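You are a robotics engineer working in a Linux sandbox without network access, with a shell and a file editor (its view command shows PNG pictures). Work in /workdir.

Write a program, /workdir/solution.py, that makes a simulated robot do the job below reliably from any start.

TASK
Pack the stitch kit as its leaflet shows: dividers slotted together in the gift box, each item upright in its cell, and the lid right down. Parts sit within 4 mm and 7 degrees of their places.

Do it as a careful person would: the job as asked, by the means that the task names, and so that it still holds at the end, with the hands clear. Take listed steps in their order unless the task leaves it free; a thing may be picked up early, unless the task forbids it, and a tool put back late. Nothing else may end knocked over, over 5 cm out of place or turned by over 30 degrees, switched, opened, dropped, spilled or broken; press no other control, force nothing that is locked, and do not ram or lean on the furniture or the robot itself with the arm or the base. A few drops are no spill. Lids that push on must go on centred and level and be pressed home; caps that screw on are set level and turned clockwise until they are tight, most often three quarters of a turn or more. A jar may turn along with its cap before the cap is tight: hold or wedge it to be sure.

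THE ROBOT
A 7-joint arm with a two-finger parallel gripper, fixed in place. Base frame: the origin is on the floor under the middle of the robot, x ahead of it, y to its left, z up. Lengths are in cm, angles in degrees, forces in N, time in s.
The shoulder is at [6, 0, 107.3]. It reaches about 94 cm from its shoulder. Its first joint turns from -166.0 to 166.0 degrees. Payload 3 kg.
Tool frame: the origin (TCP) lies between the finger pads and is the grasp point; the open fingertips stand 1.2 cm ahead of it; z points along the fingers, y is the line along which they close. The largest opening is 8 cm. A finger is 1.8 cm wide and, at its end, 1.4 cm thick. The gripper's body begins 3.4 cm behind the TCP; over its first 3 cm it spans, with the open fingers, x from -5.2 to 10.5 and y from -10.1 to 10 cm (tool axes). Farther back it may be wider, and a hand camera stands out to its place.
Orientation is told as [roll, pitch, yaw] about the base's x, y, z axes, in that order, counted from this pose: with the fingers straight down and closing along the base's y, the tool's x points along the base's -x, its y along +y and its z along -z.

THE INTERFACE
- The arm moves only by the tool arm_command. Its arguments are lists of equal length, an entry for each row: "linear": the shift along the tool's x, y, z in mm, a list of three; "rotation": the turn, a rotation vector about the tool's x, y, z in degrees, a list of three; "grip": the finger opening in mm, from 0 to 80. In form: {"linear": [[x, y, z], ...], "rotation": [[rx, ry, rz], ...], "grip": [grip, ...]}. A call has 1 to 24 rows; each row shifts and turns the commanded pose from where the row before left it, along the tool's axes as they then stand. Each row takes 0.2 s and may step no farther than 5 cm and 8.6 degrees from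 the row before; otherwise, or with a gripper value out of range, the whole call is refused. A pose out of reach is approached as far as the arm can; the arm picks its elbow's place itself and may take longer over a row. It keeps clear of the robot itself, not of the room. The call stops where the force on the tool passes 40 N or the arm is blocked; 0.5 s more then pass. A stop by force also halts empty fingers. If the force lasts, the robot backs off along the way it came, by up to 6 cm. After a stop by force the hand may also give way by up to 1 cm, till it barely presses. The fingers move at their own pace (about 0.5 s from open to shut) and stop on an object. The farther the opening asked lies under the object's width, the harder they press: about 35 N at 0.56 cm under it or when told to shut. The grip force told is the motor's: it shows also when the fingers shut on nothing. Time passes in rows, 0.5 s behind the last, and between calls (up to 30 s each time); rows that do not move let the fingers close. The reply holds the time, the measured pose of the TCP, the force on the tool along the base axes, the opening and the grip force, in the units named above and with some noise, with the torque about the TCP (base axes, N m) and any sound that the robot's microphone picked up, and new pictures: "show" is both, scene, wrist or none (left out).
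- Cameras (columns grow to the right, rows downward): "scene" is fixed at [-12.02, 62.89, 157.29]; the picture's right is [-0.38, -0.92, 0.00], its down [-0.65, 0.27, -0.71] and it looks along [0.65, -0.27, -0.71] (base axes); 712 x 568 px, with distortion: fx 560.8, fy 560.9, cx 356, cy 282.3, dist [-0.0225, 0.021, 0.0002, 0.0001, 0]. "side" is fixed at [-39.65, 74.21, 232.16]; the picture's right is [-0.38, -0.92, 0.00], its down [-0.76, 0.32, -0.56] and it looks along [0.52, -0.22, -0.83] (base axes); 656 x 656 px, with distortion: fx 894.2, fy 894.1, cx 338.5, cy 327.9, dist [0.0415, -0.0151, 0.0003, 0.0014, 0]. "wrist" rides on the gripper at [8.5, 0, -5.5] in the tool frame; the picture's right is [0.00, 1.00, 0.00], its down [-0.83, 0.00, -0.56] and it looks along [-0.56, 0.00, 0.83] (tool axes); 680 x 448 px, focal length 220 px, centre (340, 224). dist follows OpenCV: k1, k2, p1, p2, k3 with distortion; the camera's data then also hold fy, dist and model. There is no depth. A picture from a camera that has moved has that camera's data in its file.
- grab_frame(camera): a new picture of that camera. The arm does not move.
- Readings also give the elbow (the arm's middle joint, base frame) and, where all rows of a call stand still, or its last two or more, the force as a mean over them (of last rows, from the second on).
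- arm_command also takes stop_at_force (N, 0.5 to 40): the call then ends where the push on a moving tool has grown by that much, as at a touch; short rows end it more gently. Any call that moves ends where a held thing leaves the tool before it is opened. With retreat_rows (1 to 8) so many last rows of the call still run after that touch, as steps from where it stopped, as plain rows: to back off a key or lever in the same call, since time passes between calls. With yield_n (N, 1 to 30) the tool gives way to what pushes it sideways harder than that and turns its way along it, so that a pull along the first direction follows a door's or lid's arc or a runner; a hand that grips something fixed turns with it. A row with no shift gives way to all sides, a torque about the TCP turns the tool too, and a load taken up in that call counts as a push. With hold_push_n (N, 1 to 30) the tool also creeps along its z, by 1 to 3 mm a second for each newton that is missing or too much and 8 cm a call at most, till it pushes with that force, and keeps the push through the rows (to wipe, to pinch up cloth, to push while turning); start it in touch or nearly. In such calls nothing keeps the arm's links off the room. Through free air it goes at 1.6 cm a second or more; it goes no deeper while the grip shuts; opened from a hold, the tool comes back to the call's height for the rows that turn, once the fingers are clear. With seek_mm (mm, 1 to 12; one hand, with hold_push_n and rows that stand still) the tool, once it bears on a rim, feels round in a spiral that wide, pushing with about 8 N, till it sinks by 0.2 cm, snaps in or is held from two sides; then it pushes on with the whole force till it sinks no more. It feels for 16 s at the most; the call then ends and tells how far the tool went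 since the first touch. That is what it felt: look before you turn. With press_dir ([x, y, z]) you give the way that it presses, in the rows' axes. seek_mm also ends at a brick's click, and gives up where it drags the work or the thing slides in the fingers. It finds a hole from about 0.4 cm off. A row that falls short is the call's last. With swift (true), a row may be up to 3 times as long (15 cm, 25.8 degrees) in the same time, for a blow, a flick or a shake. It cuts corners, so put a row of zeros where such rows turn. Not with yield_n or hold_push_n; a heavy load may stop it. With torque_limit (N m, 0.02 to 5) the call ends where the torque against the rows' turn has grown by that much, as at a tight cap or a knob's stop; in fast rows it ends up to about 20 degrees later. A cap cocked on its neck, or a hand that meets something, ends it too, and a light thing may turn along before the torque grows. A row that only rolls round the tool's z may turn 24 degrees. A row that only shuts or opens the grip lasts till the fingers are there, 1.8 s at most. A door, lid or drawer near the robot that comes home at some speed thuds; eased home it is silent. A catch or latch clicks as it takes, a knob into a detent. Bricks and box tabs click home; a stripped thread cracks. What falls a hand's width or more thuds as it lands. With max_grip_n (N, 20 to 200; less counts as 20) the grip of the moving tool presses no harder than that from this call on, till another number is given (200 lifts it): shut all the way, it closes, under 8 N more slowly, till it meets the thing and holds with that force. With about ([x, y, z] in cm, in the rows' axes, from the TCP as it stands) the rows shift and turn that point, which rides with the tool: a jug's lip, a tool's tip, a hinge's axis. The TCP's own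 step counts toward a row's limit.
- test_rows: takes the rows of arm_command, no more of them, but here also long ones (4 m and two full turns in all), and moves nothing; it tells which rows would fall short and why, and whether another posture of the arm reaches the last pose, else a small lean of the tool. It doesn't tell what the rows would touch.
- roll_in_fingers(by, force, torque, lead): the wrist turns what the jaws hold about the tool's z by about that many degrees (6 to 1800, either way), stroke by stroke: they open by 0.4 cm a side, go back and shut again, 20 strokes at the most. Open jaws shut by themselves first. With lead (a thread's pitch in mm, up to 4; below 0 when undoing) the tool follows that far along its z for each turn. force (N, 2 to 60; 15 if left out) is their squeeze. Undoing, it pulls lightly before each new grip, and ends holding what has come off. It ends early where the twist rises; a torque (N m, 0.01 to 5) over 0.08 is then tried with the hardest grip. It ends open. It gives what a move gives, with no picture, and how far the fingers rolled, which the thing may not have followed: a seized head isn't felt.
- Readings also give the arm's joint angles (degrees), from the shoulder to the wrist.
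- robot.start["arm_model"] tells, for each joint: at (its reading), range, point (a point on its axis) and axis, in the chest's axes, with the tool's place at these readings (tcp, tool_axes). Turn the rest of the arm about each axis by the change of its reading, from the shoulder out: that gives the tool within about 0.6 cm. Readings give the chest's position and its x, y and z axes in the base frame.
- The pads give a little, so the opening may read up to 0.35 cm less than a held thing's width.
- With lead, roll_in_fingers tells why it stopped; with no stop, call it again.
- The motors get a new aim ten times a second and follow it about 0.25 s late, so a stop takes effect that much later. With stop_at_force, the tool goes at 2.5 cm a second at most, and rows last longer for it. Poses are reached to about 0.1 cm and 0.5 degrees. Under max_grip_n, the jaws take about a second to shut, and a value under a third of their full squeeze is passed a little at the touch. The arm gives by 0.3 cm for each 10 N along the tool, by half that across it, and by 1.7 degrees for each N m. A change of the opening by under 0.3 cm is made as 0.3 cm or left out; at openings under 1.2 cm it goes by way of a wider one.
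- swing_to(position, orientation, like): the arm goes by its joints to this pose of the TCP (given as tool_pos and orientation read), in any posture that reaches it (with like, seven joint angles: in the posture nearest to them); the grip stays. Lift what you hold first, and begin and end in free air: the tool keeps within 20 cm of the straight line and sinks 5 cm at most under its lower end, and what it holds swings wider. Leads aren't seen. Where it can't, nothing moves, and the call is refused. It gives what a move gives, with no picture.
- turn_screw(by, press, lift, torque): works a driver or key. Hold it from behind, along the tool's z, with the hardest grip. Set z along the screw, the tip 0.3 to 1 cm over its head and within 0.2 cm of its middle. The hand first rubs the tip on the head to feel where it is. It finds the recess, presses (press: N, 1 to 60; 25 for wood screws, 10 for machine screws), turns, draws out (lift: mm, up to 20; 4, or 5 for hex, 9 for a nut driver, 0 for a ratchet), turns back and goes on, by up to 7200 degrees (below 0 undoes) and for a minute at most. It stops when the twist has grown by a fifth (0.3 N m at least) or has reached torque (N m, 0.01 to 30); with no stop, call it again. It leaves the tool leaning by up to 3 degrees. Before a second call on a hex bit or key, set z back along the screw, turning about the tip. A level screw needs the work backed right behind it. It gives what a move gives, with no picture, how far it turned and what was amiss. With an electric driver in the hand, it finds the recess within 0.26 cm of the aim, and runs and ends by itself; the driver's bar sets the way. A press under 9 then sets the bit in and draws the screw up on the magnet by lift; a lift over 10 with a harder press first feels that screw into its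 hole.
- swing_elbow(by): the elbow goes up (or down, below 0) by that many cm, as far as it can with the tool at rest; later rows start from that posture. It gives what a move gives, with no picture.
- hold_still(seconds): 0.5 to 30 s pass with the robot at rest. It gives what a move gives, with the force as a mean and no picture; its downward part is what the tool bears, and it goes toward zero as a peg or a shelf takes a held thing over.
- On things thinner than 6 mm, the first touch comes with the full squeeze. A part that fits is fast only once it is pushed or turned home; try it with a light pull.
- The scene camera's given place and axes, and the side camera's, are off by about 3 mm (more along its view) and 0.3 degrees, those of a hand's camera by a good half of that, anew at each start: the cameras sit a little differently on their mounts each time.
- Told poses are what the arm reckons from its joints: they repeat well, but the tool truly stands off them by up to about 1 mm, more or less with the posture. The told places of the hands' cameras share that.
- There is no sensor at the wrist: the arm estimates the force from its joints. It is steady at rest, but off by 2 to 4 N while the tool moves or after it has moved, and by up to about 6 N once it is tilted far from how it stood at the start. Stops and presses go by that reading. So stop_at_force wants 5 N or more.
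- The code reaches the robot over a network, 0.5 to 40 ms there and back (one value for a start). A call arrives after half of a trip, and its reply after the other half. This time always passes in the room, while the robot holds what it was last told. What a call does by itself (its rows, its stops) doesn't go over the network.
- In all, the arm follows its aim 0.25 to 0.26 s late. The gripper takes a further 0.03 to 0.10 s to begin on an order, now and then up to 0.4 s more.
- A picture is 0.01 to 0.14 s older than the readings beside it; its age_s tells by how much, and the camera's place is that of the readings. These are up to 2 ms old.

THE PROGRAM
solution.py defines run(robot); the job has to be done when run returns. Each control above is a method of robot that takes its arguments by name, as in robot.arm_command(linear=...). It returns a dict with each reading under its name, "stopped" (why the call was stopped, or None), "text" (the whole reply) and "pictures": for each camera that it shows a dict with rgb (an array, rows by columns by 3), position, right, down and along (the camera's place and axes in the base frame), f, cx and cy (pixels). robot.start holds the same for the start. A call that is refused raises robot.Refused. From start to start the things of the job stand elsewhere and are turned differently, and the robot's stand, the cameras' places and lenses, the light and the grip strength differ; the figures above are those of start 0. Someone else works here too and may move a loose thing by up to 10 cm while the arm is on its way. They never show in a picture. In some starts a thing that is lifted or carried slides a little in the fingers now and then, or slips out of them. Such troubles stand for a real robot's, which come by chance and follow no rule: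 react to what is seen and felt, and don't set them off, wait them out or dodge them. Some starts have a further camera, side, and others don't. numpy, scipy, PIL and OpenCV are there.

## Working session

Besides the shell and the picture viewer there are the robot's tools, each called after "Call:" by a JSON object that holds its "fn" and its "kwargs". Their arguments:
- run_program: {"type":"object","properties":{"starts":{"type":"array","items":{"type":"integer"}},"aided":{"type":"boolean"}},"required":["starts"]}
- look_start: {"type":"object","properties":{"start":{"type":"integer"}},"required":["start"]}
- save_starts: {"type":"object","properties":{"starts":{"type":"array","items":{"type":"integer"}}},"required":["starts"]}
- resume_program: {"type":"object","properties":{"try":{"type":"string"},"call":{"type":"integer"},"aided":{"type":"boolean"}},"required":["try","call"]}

Start 0 reads:
t: 0.0
tool_pos: [43.89, 0.21, 118.88]
orientation: [0.0, 0.0, 0.0]
ft_force: [0.0, 0.0, 0.0]
moment: [0.0, 0.0, 0.0]
gripper_width: 7.99
finger_force: 0.1
joint angles: [0.1, -32.7, 0.2, 133.0, 0.1, 79.7, 0.2]
elbow: [-4.11, 0.01, 138.31]
chest position: [-0.02, -0.02, 107.3]
chest axes: [[1.0, -0.0002, 0.0], [0.0002, 1.0, 0.0], [0.0, 0.0, 1.0]]
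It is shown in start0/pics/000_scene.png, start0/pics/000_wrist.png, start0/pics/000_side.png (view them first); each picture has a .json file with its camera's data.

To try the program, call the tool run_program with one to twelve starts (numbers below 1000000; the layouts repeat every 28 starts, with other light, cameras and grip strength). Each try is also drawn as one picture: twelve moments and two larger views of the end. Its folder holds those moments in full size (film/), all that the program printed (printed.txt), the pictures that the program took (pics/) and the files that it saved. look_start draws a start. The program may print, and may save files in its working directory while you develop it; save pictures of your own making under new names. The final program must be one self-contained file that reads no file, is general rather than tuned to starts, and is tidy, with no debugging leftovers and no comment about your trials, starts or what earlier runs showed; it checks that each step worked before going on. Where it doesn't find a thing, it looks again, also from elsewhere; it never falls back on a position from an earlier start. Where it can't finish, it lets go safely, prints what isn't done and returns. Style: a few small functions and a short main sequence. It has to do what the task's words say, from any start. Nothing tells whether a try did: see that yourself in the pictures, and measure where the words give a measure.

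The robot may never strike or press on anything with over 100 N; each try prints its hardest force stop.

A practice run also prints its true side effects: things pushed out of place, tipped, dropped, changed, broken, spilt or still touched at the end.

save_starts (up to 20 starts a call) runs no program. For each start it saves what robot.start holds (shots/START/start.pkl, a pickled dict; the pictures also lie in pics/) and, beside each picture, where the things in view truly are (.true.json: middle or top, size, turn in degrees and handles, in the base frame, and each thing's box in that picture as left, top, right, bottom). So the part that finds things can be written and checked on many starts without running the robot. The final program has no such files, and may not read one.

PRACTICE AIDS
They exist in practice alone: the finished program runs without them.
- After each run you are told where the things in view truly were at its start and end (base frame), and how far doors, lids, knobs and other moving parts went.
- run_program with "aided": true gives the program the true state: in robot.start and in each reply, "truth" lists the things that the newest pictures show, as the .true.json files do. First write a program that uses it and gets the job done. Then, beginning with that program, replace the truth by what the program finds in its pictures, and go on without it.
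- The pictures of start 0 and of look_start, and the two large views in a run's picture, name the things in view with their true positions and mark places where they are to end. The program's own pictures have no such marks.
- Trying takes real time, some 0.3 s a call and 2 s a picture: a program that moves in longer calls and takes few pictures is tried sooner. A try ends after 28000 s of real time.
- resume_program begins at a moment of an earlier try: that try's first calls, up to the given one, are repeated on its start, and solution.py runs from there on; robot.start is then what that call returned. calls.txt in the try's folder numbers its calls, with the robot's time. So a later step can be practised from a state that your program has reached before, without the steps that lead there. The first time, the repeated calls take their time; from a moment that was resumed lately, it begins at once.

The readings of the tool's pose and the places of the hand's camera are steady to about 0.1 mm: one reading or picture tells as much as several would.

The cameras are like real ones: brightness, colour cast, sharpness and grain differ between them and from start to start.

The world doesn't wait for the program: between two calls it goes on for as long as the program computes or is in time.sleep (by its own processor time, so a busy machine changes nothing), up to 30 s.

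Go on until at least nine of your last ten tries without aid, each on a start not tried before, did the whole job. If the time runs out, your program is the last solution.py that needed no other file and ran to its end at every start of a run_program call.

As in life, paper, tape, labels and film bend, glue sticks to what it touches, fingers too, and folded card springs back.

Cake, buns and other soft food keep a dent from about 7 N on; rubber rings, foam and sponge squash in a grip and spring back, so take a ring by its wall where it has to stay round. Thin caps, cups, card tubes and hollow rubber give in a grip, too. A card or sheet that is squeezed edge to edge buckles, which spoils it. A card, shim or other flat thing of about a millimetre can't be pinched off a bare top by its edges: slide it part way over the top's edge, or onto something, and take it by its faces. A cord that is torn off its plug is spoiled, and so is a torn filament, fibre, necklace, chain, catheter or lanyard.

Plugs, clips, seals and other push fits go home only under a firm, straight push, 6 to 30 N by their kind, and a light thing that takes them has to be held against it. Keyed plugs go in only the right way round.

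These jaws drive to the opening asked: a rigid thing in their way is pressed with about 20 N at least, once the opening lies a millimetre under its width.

```bash
cd /workdir; ls -laR . | head -50; cat start0/pics/*.json; nproc; free -g; python3 -c "import cv2, scipy, numpy; print(cv2.__version__, scipy.__version__, numpy.__version__)"
```

```text
.:
total 16
drwxr-xr-x  4 agent agent 4096 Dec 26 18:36 .
drwxr-xr-x 22 root  root  4096 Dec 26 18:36 ..
drwxr-xr-x  2 agent agent 4096 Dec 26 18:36 pics
drwxr-xr-x  3 agent agent 4096 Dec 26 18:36 start0

./pics:
total 8
drwxr-xr-x 2 agent agent 4096 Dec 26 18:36 .
drwxr-xr-x 4 agent agent 4096 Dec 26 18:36 ..

./start0:
total 12
drwxr-xr-x 3 agent agent 4096 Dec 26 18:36 .
drwxr-xr-x 4 agent agent 4096 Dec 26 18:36 ..
drwxr-xr-x 2 agent agent 4096 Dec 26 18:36 pics

./start0/pics:
total 1908
drwxr-xr-x 2 agent agent   4096 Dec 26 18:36 .
drwxr-xr-x 3 agent agent   4096 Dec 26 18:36 ..
-rw-r--r-- 1 agent agent    274 Jan  1  1970 000_scene.json
-rw-r--r-- 1 agent agent 619007 Jan  1  1970 000_scene.png
-rw-r--r-- 1 agent agent    276 Jan  1  1970 000_side.json
-rw-r--r-- 1 agent agent 757356 Jan  1  1970 000_side.png
-rw-r--r-- 1 agent agent    190 Jan  1  1970 000_wrist.json
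-rw-r--r-- 1 agent agent 551005 Jan  1  1970 000_wrist.png
{"position": [-12.02, 62.89, 157.29], "right": [-0.3832, -0.9237, 0.0], "down": [-0.6513, 0.2702, -0.709], "along": [0.6549, -0.2717, -0.7052], "f": 560.8, "cx": 356.0, "cy": 282.3, "fy": 560.9, "dist": [-0.0225, 0.021, 0.0002, 0.0001, 0], "model": "radial", "age_s": 0.115}{"position": [-39.65, 74.21, 232.16], "right": [-0.3818, -0.9242, 0.0], "down": [-0.7635, 0.3154, -0.5635], "along": [0.5208, -0.2152, -0.8261], "f": 894.2, "cx": 338.5, "cy": 327.9, "fy": 894.1, "dist": [0.0415, -0.0151, 0.0003, 0.0014, 0], "model": "radial", "age_s": 0.127}{"position": [35.42, 0.31, 124.41], "right": [0.0017, 1.0, -0.0], "down": [0.8269, -0.0014, 0.5624], "along": [0.5624, -0.001, -0.8269], "f": 219.9, "cx": 340.0, "cy": 224.0, "age_s": 0.126}2
               total        used        free      shared  buff/cache   available
Mem:               3           0           3           0           0           3
Swap:              0           0           0
4.12.0 1.16.1 2.3.5
```

View /workdir/start0/pics/000_scene.png

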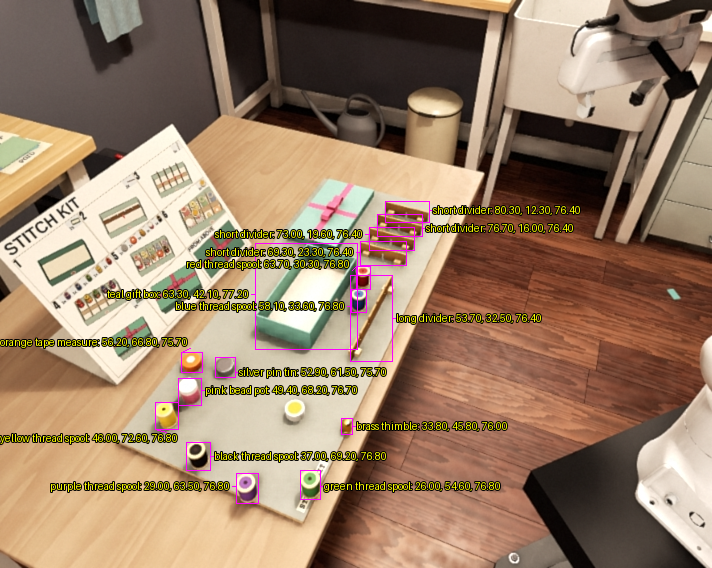

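View /workdir/start0/pics/000_wrist.png

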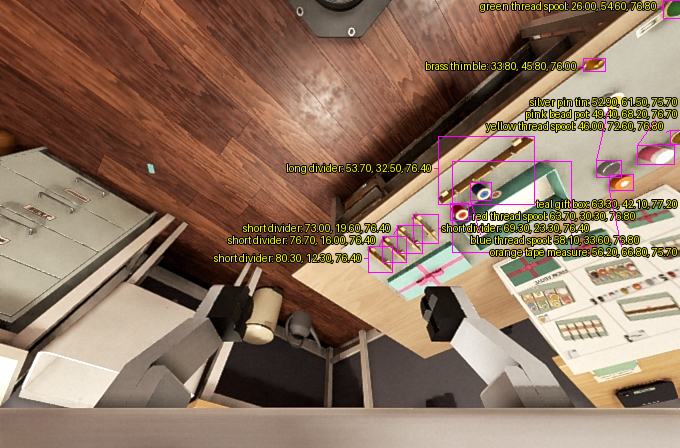

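View /workdir/start0/pics/000_side.png

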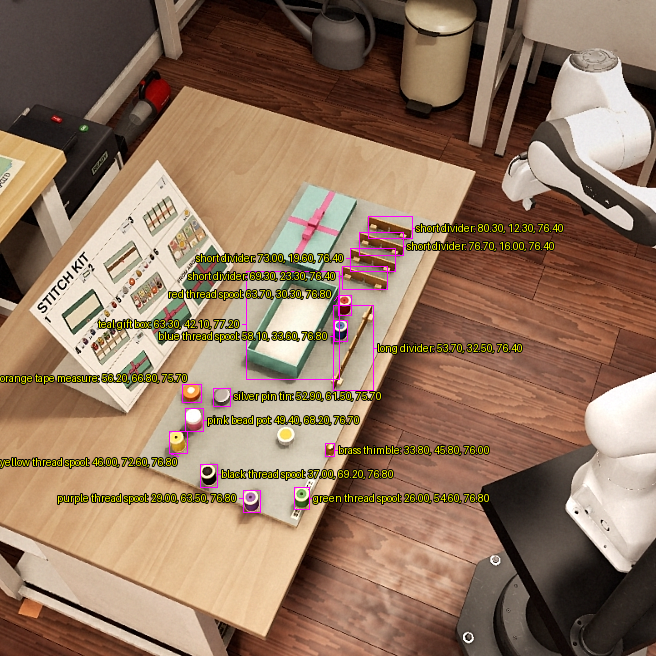

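Call:
{"fn": "save_starts", "kwargs": {"starts": [0,1,2,3,4,5,6,7,8,9,10,11,12,13,14,15,16,17,18,19]}}

```text
shots/0: start.pkl, pics/000_scene.true.json, pics/000_wrist.true.json, pics/000_side.true.json
shots/1: start.pkl, pics/000_scene.true.json, pics/000_wrist.true.json, pics/000_side.true.json
shots/2: start.pkl, pics/000_scene.true.json, pics/000_wrist.true.json, pics/000_side.true.json
shots/3: start.pkl, pics/000_scene.true.json, pics/000_wrist.true.json, pics/000_side.true.json
shots/4: start.pkl, pics/000_scene.true.json, pics/000_wrist.true.json, pics/000_side.true.json
shots/5: start.pkl, pics/000_scene.true.json, pics/000_wrist.true.json, pics/000_side.true.json
shots/6: start.pkl, pics/000_scene.true.json, pics/000_wrist.true.json, pics/000_side.true.json
shots/7: start.pkl, pics/000_scene.true.json, pics/000_wrist.true.json, pics/000_side.true.json
shots/8: start.pkl, pics/000_scene.true.json, pics/000_wrist.true.json, pics/000_side.true.json
shots/9: start.pkl, pics/000_scene.true.json, pics/000_wrist.true.json, pics/000_side.true.json
shots/10: start.pkl, pics/000_scene.true.json, pics/000_wrist.true.json, pics/000_side.true.json
shots/11: start.pkl, pics/000_scene.true.json, pics/000_wrist.true.json, pics/000_side.true.json
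shots/12: start.pkl, pics/000_scene.true.json, pics/000_wrist.true.json, pics/000_side.true.json
shots/13: start.pkl, pics/000_scene.true.json, pics/000_wrist.true.json, pics/000_side.true.json
shots/14: start.pkl, pics/000_scene.true.json, pics/000_wrist.true.json, pics/000_side.true.json
shots/15: start.pkl, pics/000_scene.true.json, pics/000_wrist.true.json, pics/000_side.true.json
shots/16: start.pkl, pics/000_scene.true.json, pics/000_wrist.true.json, pics/000_side.true.json
shots/17: start.pkl, pics/000_scene.true.json, pics/000_wrist.true.json, pics/000_side.true.json
shots/18: start.pkl, pics/000_scene.true.json, pics/000_wrist.true.json, pics/000_side.true.json
shots/19: start.pkl, pics/000_scene.true.json, pics/000_wrist.true.json, pics/000_side.true.json
```

Call:
{"fn": "save_starts", "kwargs": {"starts": [20,21,22,23,24,25,26,27]}}

```text
shots/20: start.pkl, pics/000_scene.true.json, pics/000_wrist.true.json, pics/000_side.true.json
shots/21: start.pkl, pics/000_scene.true.json, pics/000_wrist.true.json, pics/000_side.true.json
shots/22: start.pkl, pics/000_scene.true.json, pics/000_wrist.true.json, pics/000_side.true.json
shots/23: start.pkl, pics/000_scene.true.json, pics/000_wrist.true.json, pics/000_side.true.json
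shots/24: start.pkl, pics/000_scene.true.json, pics/000_wrist.true.json, pics/000_side.true.json
shots/25: start.pkl, pics/000_scene.true.json, pics/000_wrist.true.json, pics/000_side.true.json
shots/26: start.pkl, pics/000_scene.true.json, pics/000_wrist.true.json, pics/000_side.true.json
shots/27: start.pkl, pics/000_scene.true.json, pics/000_wrist.true.json, pics/000_side.true.json
```

```bash
cd /workdir; ls shots/0 shots/0/pics; cat shots/0/pics/000_scene.true.json; echo; python3 -c "
import pickle
d=pickle.load(open('shots/0/start.pkl','rb'))
for k,v in d.items():
    if k!='pictures': print(k, v)
for k,v in d['pictures'].items():
    print(k,{a:(b if a!='rgb' else b.shape) for a,b in v.items()})
"
```

```text
shots/0:
pics
start.pkl

shots/0/pics:
000_scene.json
000_scene.png
000_scene.true.json
000_side.json
000_side.png
000_side.true.json
000_wrist.json
000_wrist.png
000_wrist.true.json
{"time_s": 0.0, "things": [{"name": "teal gift box", "centre": [63.3, 42.1, 77.2], "size": [21.8, 11.3, 4.6], "yaw": -45.0, "tilt": 0, "foot_top_z": [74.9, 79.5], "box": [255, 243, 357, 349]}, {"name": "long divider", "centre": [53.7, 32.5, 76.4], "size": [21.0, 0.3, 3.0], "yaw": -45.0, "tilt": 0, "foot_top_z": [74.9, 77.9], "box": [350, 275, 392, 361]}, {"name": "short divider", "centre": [69.3, 23.3, 76.4], "size": [10.5, 0.3, 3.0], "yaw": 45.0, "tilt": 0, "foot_top_z": [74.9, 77.9], "box": [360, 241, 406, 265]}, {"name": "short divider", "centre": [73.0, 19.6, 76.4], "size": [10.5, 0.3, 3.0], "yaw": 45.0, "tilt": 0, "foot_top_z": [74.9, 77.9], "box": [369, 227, 414, 250]}, {"name": "short divider", "centre": [76.7, 16.0, 76.4], "size": [10.5, 0.3, 3.0], "yaw": 45.0, "tilt": 0, "foot_top_z": [74.9, 77.9], "box": [377, 214, 422, 236]}, {"name": "short divider", "centre": [80.3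, 12.3, 76.4], "size": [10.5, 0.3, 3.0], "yaw": 45.0, "tilt": 0, "foot_top_z": [74.9, 77.9], "box": [385, 201, 429, 222]}, {"name": "red thread spool", "centre": [63.7, 30.3, 76.8], "size": [2.8, 2.8, 3.8], "yaw": 31.0, "tilt": 0, "foot_top_z": [74.9, 78.7], "box": [356, 266, 370, 289]}, {"name": "yellow thread spool", "centre": [46.0, 72.6, 76.8], "size": [2.8, 2.8, 3.8], "yaw": 8.0, "tilt": 0, "foot_top_z": [74.9, 78.7], "box": [155, 402, 178, 429]}, {"name": "green thread spool", "centre": [26.0, 54.6, 76.8], "size": [2.8, 2.8, 3.8], "yaw": 156.0, "tilt": 0, "foot_top_z": [74.9, 78.7], "box": [300, 470, 320, 499]}, {"name": "blue thread spool", "centre": [58.1, 33.6, 76.8], "size": [2.8, 2.8, 3.8], "yaw": -69.0, "tilt": 0, "foot_top_z": [74.9, 78.7], "box": [351, 289, 366, 312]}, {"name": "purple thread spool", "centre": [29.0, 63.5, 76.8], "size": [2.8, 2.8, 3.8], "yaw": -6.0, "tilt": 0, "foot_top_z": [74.9, 78.7], "box": [236, 473, 258, 503]}, {"name": "black thread spool", "centre": [37.0, 69.2, 76.8], "size": [2.8, 2.8, 3.8], "yaw": 80.0, "tilt": 0, "foot_top_z": [74.9, 78.7], "box": [186, 442, 210, 470]}, {"name": "pink bead pot", "centre": [49.4, 68.2, 76.7], "size": [3.0, 3.0, 3.7], "yaw": 0.0, "tilt": 0, "foot_top_z": [74.9, 78.6], "box": [178, 378, 201, 405]}, {"name": "brass thimble", "centre": [33.8, 45.8, 76.0], "size": [1.9, 1.9, 2.2], "yaw": 31.0, "tilt": 0, "foot_top_z": [74.9, 77.1], "box": [341, 418, 352, 434]}, {"name": "orange tape measure", "centre": [56.2, 66.8, 75.7], "size": [3.5, 3.5, 1.7], "yaw": -137.0, "tilt": 0, "foot_top_z": [74.9, 76.6], "box": [181, 352, 202, 372]}, {"name": "silver pin tin", "centre": [52.9, 61.5, 75.7], "size": [3.3, 3.3, 1.7], "yaw": 139.0, "tilt": 0, "foot_top_z": [74.9, 76.6], "box": [215, 357, 235, 377]}]}
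stopped None
text t: 0.0
tool_pos: [43.89, 0.21, 118.88]
orientation: [0.0, 0.0, 0.0]
ft_force: [0.0, 0.0, 0.0]
moment: [0.0, 0.0, 0.0]
gripper_width: 7.99
finger_force: 0.1
joint angles: [0.1, -32.7, 0.2, 133.0, 0.1, 79.7, 0.2]
elbow: [-4.11, 0.01, 138.31]
chest position: [-0.02, -0.02, 107.3]
chest axes: [[1.0, -0.0002, 0.0], [0.0002, 1.0, 0.0], [0.0, 0.0, 1.0]]
t 0.0
tool_pos [43.89, 0.21, 118.88]
orientation [0.0, 0.0, 0.0]
ft_force [0.0, 0.0, 0.0]
moment [0.0, 0.0, 0.0]
gripper_width 7.99
finger_force 0.1
joint angles [0.1, -32.7, 0.2, 133.0, 0.1, 79.7, 0.2]
elbow [-4.11, 0.01, 138.31]
chest position [-0.02, -0.02, 107.3]
chest axes [[1.0, -0.0002, 0.0], [0.0002, 1.0, 0.0], [0.0, 0.0, 1.0]]
arm_model {'at': [0.06, -32.73, 0.19, 133.04, 0.13, 79.7, 0.22], 'range': [[-164.0, 164.0], [-99.0, 99.0], [-164.0, 164.0], [6.0, 174.0], [-164.0, 164.0], [-33.0, 179.0], [-209.0, 119.0]], 'point': [[6.0, 0.0, 0.0], [6.0, 0.0, 0.0], [-11.09, -0.02, 26.58], [-4.15, 0.02, 31.04], [35.11, 0.17, 32.29], [35.11, 0.17, 32.29], [43.91, 0.2, 21.58]], 'axis': [[0.0, 0.0, 1.0], [-0.001, 1.0, 0.0], [-0.5407, -0.0005, 0.8412], [-0.0038, 1.0, -0.0018], [0.9838, 0.0034, -0.179], [-0.0034, 1.0, 0.0004], [-0.0003, 0.0004, -1.0]], 'slides': [False, False, False, False, False, False, False], 'tcp': [43.9, 0.21, 11.58], 'tool_axes': [[-1.0, 0.0005, 0.0003], [0.0005, 1.0, 0.0004], [-0.0003, 0.0004, -1.0]]}
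scene {'position': array([-12.02,  62.89, 157.29]), 'right': array([-0.3832, -0.9237,  0.    ]), 'down': array([-0.6513,  0.2702, -0.709 ]), 'along': array([ 0.6549, -0.2717, -0.7052]), 'f': 560.8, 'cx': 356.0, 'cy': 282.3, 'fy': 560.9, 'dist': array([-0.0225,  0.021 ,  0.0002,  0.0001,  0.    ]), 'model': 'radial', 'age_s': 0.115, 'rgb': (568, 712, 3)}
wrist {'position': array([ 35.42,   0.31, 124.41]), 'right': array([ 0.0017,  1.    , -0.    ]), 'down': array([ 0.8269, -0.0014,  0.5624]), 'along': array([ 0.5624, -0.001 , -0.8269]), 'f': 219.9, 'cx': 340.0, 'cy': 224.0, 'age_s': 0.126, 'rgb': (448, 680, 3)}
side {'position': array([-39.65,  74.21, 232.16]), 'right': array([-0.3818, -0.9242,  0.    ]), 'down': array([-0.7635,  0.3154, -0.5635]), 'along': array([ 0.5208, -0.2152, -0.8261]), 'f': 894.2, 'cx': 338.5, 'cy': 327.9, 'fy': 894.1, 'dist': array([ 0.0415, -0.0151,  0.0003,  0.0014,  0.    ]), 'model': 'radial', 'age_s': 0.127, 'rgb': (656, 656, 3)}
```

```bash
cd /workdir; python3 -c "
import pickle,json
for s in range(28):
    d=pickle.load(open(f'shots/{s}/start.pkl','rb'))
    print(s,d['tool_pos'],d['orientation'],[(k,v['rgb'].shape[:2],round(v['f']),v['position']) for k,v in d['pictures'].items()], d.get('chest position'))
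"
```

```text
0 [43.89, 0.21, 118.88] [0.0, 0.0, 0.0] [('scene', (568, 712), 561, array([-12.02,  62.89, 157.29])), ('wrist', (448, 680), 220, array([ 35.42,   0.31, 124.41])), ('side', (656, 656), 894, array([-39.65,  74.21, 232.16]))] [-0.02, -0.02, 107.3]
1 [1.31, 48.58, 111.59] [0.0, 0.0, 0.0] [('scene', (568, 712), 734, array([ 55.84, -59.24, 177.63])), ('wrist', (448, 680), 220, array([ -7.27,  48.59, 117.09])), ('side', (656, 656), 663, array([-13.31,  82.32, 155.85]))] [0.01, -0.02, 107.31]
2 [31.32, 36.2, 112.08] [0.0, 0.0, 0.0] [('scene', (568, 712), 596, array([ 68.12, -25.8 , 164.74])), ('wrist', (448, 680), 220, array([ 22.88,  36.26, 117.6 ])), ('side', (656, 656), 635, array([-13.04,  73.96, 142.85]))] [0.02, -0.01, 107.3]
3 [37.93, 16.4, 116.26] [0.0, 0.1, 0.0] [('scene', (568, 712), 734, array([-24.09,  64.03, 201.14])), ('wrist', (448, 680), 220, array([ 29.36,  16.49, 121.8 ])), ('side', (656, 656), 894, array([-56.73, 125.39, 199.98]))] [-0.0, -0.01, 107.29]
4 [29.13, 47.78, 110.93] [-0.1, 0.1, -0.1] [('scene', (568, 712), 734, array([ 96.87, -54.03, 187.44])), ('wrist', (448, 680), 220, array([ 20.49,  47.82, 116.47])), ('side', (656, 656), 633, array([ 96.91,  66.95, 168.44]))] [0.03, -0.01, 107.3]
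5 [39.87, 35.85, 117.31] [0.0, -0.1, 0.1] [('scene', (568, 712), 594, array([ 45.33, -44.2 , 151.01])), ('wrist', (448, 680), 220, array([ 31.34,  35.79, 122.82])), ('side', (656, 656), 894, array([-51.51,  81.68, 170.08]))] [0.01, 0.0, 107.3]
6 [43.9, 29.44, 112.36] [0.0, 0.0, 0.0] [('scene', (568, 712), 559, array([ 92.68, -16.62, 151.88])), ('wrist', (448, 680), 220, array([ 35.46,  29.53, 117.88])), ('side', (656, 656), 855, array([-47.49,  68.37, 172.28]))] [0.0, -0.01, 107.31]
7 [50.25, 21.13, 110.9] [0.0, 0.1, -0.1] [('scene', (568, 712), 552, array([ 87.49, -30.29, 150.03])), ('wrist', (448, 680), 220, array([ 41.75,  21.22, 116.41])), ('side', (656, 656), 696, array([-11.17,  69.61, 150.03]))] [-0.0, -0.0, 107.3]
8 [48.52, 20.38, 111.92] [0.0, 0.0, 0.0] [('scene', (568, 712), 734, array([-51.96,  71.72, 180.97])), ('wrist', (448, 680), 220, array([ 40.09,  20.36, 117.45])), ('side', (656, 656), 894, array([-124.25,   98.38,  228.53]))] [-0.01, -0.02, 107.31]
9 [35.03, 27.83, 118.69] [0.0, 0.0, 0.0] [('scene', (568, 712), 734, array([-48.84,  61.23, 185.12])), ('wrist', (448, 680), 220, array([ 26.49,  27.72, 124.2 ])), ('side', (656, 656), 725, array([ 53.94, -29.26, 161.62]))] [0.01, 0.01, 107.3]
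10 [37.92, 36.89, 115.88] [0.0, 0.0, 0.0] [('scene', (568, 712), 600, array([ 74.12, -21.59, 169.43])), ('wrist', (448, 680), 220, array([ 29.39,  36.81, 121.41])), ('side', (656, 656), 894, array([-46.78,  75.61, 166.77]))] [-0.0, 0.0, 107.29]
11 [41.63, -7.28, 112.01] [0.0, 0.0, 0.1] [('scene', (568, 712), 612, array([ -5.24,  36.06, 171.8 ])), ('wrist', (448, 680), 220, array([ 33.17,  -7.36, 117.54])), ('side', (656, 656), 894, array([ 77.87, -70.33, 180.44]))] [-0.0, -0.02, 107.3]
12 [45.77, 3.81, 115.02] [0.0, 0.1, 0.0] [('scene', (568, 712), 530, array([-15.81,  59.14, 142.5 ])), ('wrist', (448, 680), 220, array([ 37.2 ,   3.89, 120.56])), ('side', (656, 656), 666, array([ 94.31, -38.1 , 142.5 ]))] [0.02, -0.0, 107.31]
13 [51.48, 5.26, 113.57] [-0.1, -0.1, 0.1] [('scene', (568, 712), 734, array([-46.28,  46.82, 172.95])), ('wrist', (448, 680), 220, array([ 43.08,   5.22, 119.07])), ('side', (656, 656), 669, array([ 71.54, -43.12, 152.57]))] [-0.01, 0.0, 107.31]
14 [44.15, -11.6, 116.13] [0.0, 0.0, 0.0] [('scene', (568, 712), 588, array([ 75.91, -28.72, 168.1 ])), ('wrist', (448, 680), 220, array([ 35.63, -11.51, 121.66])), ('side', (656, 656), 587, array([ -5.6 ,  53.19, 168.1 ]))] [0.0, 0.01, 107.3]
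15 [39.43, 11.23, 110.98] [-0.1, 0.1, 0.0] [('scene', (568, 712), 540, array([-16.83,  42.58, 154.81])), ('wrist', (448, 680), 220, array([ 30.99,  11.29, 116.52])), ('side', (656, 656), 697, array([ 63.21, -50.95, 146.33]))] [-0.01, -0.01, 107.31]
16 [52.35, 7.12, 117.12] [0.0, 0.0, 0.0] [('scene', (568, 712), 534, array([-30.02,  44.13, 154.  ])), ('wrist', (448, 680), 220, array([ 43.76,   7.03, 122.64])), ('side', (656, 656), 894, array([-75.65,  98.66, 199.12]))] [0.0, -0.0, 107.31]
17 [39.96, 9.33, 114.12] [0.0, 0.0, 0.0] [('scene', (568, 712), 576, array([-13.48,  47.16, 153.  ])), ('wrist', (448, 680), 220, array([ 31.39,   9.29, 119.63])), ('side', (656, 656), 748, array([ 81.05, -27.61, 174.14]))] [0.0, 0.02, 107.29]
18 [37.55, 16.45, 119.68] [0.0, -0.1, -0.1] [('scene', (568, 712), 602, array([-30.81,  36.93, 150.41])), ('wrist', (448, 680), 220, array([ 28.96,  16.55, 125.15])), ('side', (656, 656), 663, array([ 64.98, -48.52, 150.53]))] [0.02, -0.0, 107.3]
19 [31.05, 36.12, 112.84] [0.0, 0.0, 0.0] [('scene', (568, 712), 734, array([-63.42,  47.01, 170.92])), ('wrist', (448, 680), 220, array([ 22.54,  36.21, 118.36])), ('side', (656, 656), 726, array([ 57.17, -34.73, 162.88]))] [0.0, 0.01, 107.3]
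20 [6.81, 39.6, 119.17] [0.2, 0.1, 0.0] [('scene', (568, 712), 734, array([ 92.89, -68.09, 173.65])), ('wrist', (448, 680), 220, array([ -1.79,  39.61, 124.7 ])), ('side', (656, 656), 615, array([116.53,  31.11, 171.11]))] [0.01, 0.02, 107.29]
21 [41.07, 3.44, 116.27] [0.0, 0.0, -0.1] [('scene', (568, 712), 542, array([-17.68,  67.13, 157.73])), ('wrist', (448, 680), 220, array([ 32.55,   3.35, 121.78])), ('side', (656, 656), 710, array([ 70.01, -31.16, 157.73]))] [0.01, 0.01, 107.3]
22 [45.47, 30.51, 110.89] [0.0, 0.0, 0.0] [('scene', (568, 712), 734, array([-54.75,  50.88, 166.69])), ('wrist', (448, 680), 220, array([ 37.01,  30.61, 116.41])), ('side', (656, 656), 682, array([ 73.5 , -34.85, 148.04]))] [-0.01, -0.0, 107.28]
23 [33.48, 37.29, 111.55] [0.0, 0.0, 0.0] [('scene', (568, 712), 734, array([-52.95,  66.87, 159.15])), ('wrist', (448, 680), 220, array([ 25.02,  37.41, 117.06])), ('side', (656, 656), 704, array([ 86.25, -27.51, 157.73]))] [-0.0, 0.01, 107.31]
24 [26.15, 36.59, 118.91] [0.0, 0.0, 0.0] [('scene', (568, 712), 511, array([ 88.17, -31.39, 159.89])), ('wrist', (448, 680), 220, array([ 17.61,  36.62, 124.42])), ('side', (656, 656), 894, array([ 74.24, -95.89, 210.19]))] [-0.01, -0.01, 107.3]
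25 [50.19, -4.9, 112.51] [0.0, 0.0, 0.0] [('scene', (568, 712), 560, array([-12.31,  59.4 , 161.61])), ('wrist', (448, 680), 220, array([ 41.77,  -4.9 , 118.01])), ('side', (656, 656), 894, array([-67.2 ,  40.48, 221.35]))] [0.01, -0.01, 107.3]
26 [25.06, 50.01, 114.6] [0.0, 0.0, -0.1] [('scene', (568, 712), 602, array([ 32.52, -44.31, 145.6 ])), ('wrist', (448, 680), 220, array([ 16.54,  49.94, 120.11])), ('side', (656, 656), 894, array([ 25.09, -70.42, 228.09]))] [-0.01, -0.01, 107.3]
27 [36.43, 20.18, 111.27] [0.0, 0.1, 0.1] [('scene', (568, 712), 734, array([105.66, -54.99, 171.36])), ('wrist', (448, 680), 220, array([ 27.81,  20.13, 116.81])), ('side', (656, 656), 653, array([-22.15,  50.71, 151.38]))] [-0.01, -0.01, 107.31]
```

```bash
cd /workdir; mkdir -p v; cat > mont.py <<'EOF'
import sys, cv2, numpy as np
def mont(files, cols, out, scale=1.0):
    ims=[cv2.imread(f) if isinstance(f,str) else f for f in files]
    ims=[cv2.resize(i,None,fx=scale,fy=scale,interpolation=cv2.INTER_AREA if scale<1 else cv2.INTER_CUBIC) for i in ims]
    h=max(i.shape[0] for i in ims); w=max(i.shape[1] for i in ims)
    rows=(len(ims)+cols-1)//cols
    M=np.zeros((rows*h,cols*w,3),np.uint8)
    for k,i in enumerate(ims):
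        M[(k//cols)*h:(k//cols)*h+i.shape[0],(k%cols)*w:(k%cols)*w+i.shape[1]]=i
    cv2.imwrite(out,M)
if __name__=='__main__':
    mont(sys.argv[4:],int(sys.argv[2]),sys.argv[1],float(sys.argv[3]))
EOF
python3 mont.py v/a.png 3 0.9 $(for s in 0 1 2 3 4 5; do echo shots/$s/pics/000_scene.png; done)
python3 -c "
import cv2
i=cv2.imread('shots/0/pics/000_scene.png')
cv2.imwrite('v/b.png',cv2.resize(i[110:400,0:280],None,fx=4,fy=4,interpolation=cv2.INTER_CUBIC))
cv2.imwrite('v/c.png',cv2.resize(i[160:400,230:470],None,fx=4,fy=4,interpolation=cv2.INTER_CUBIC))
"
```

```text
(no output)
```

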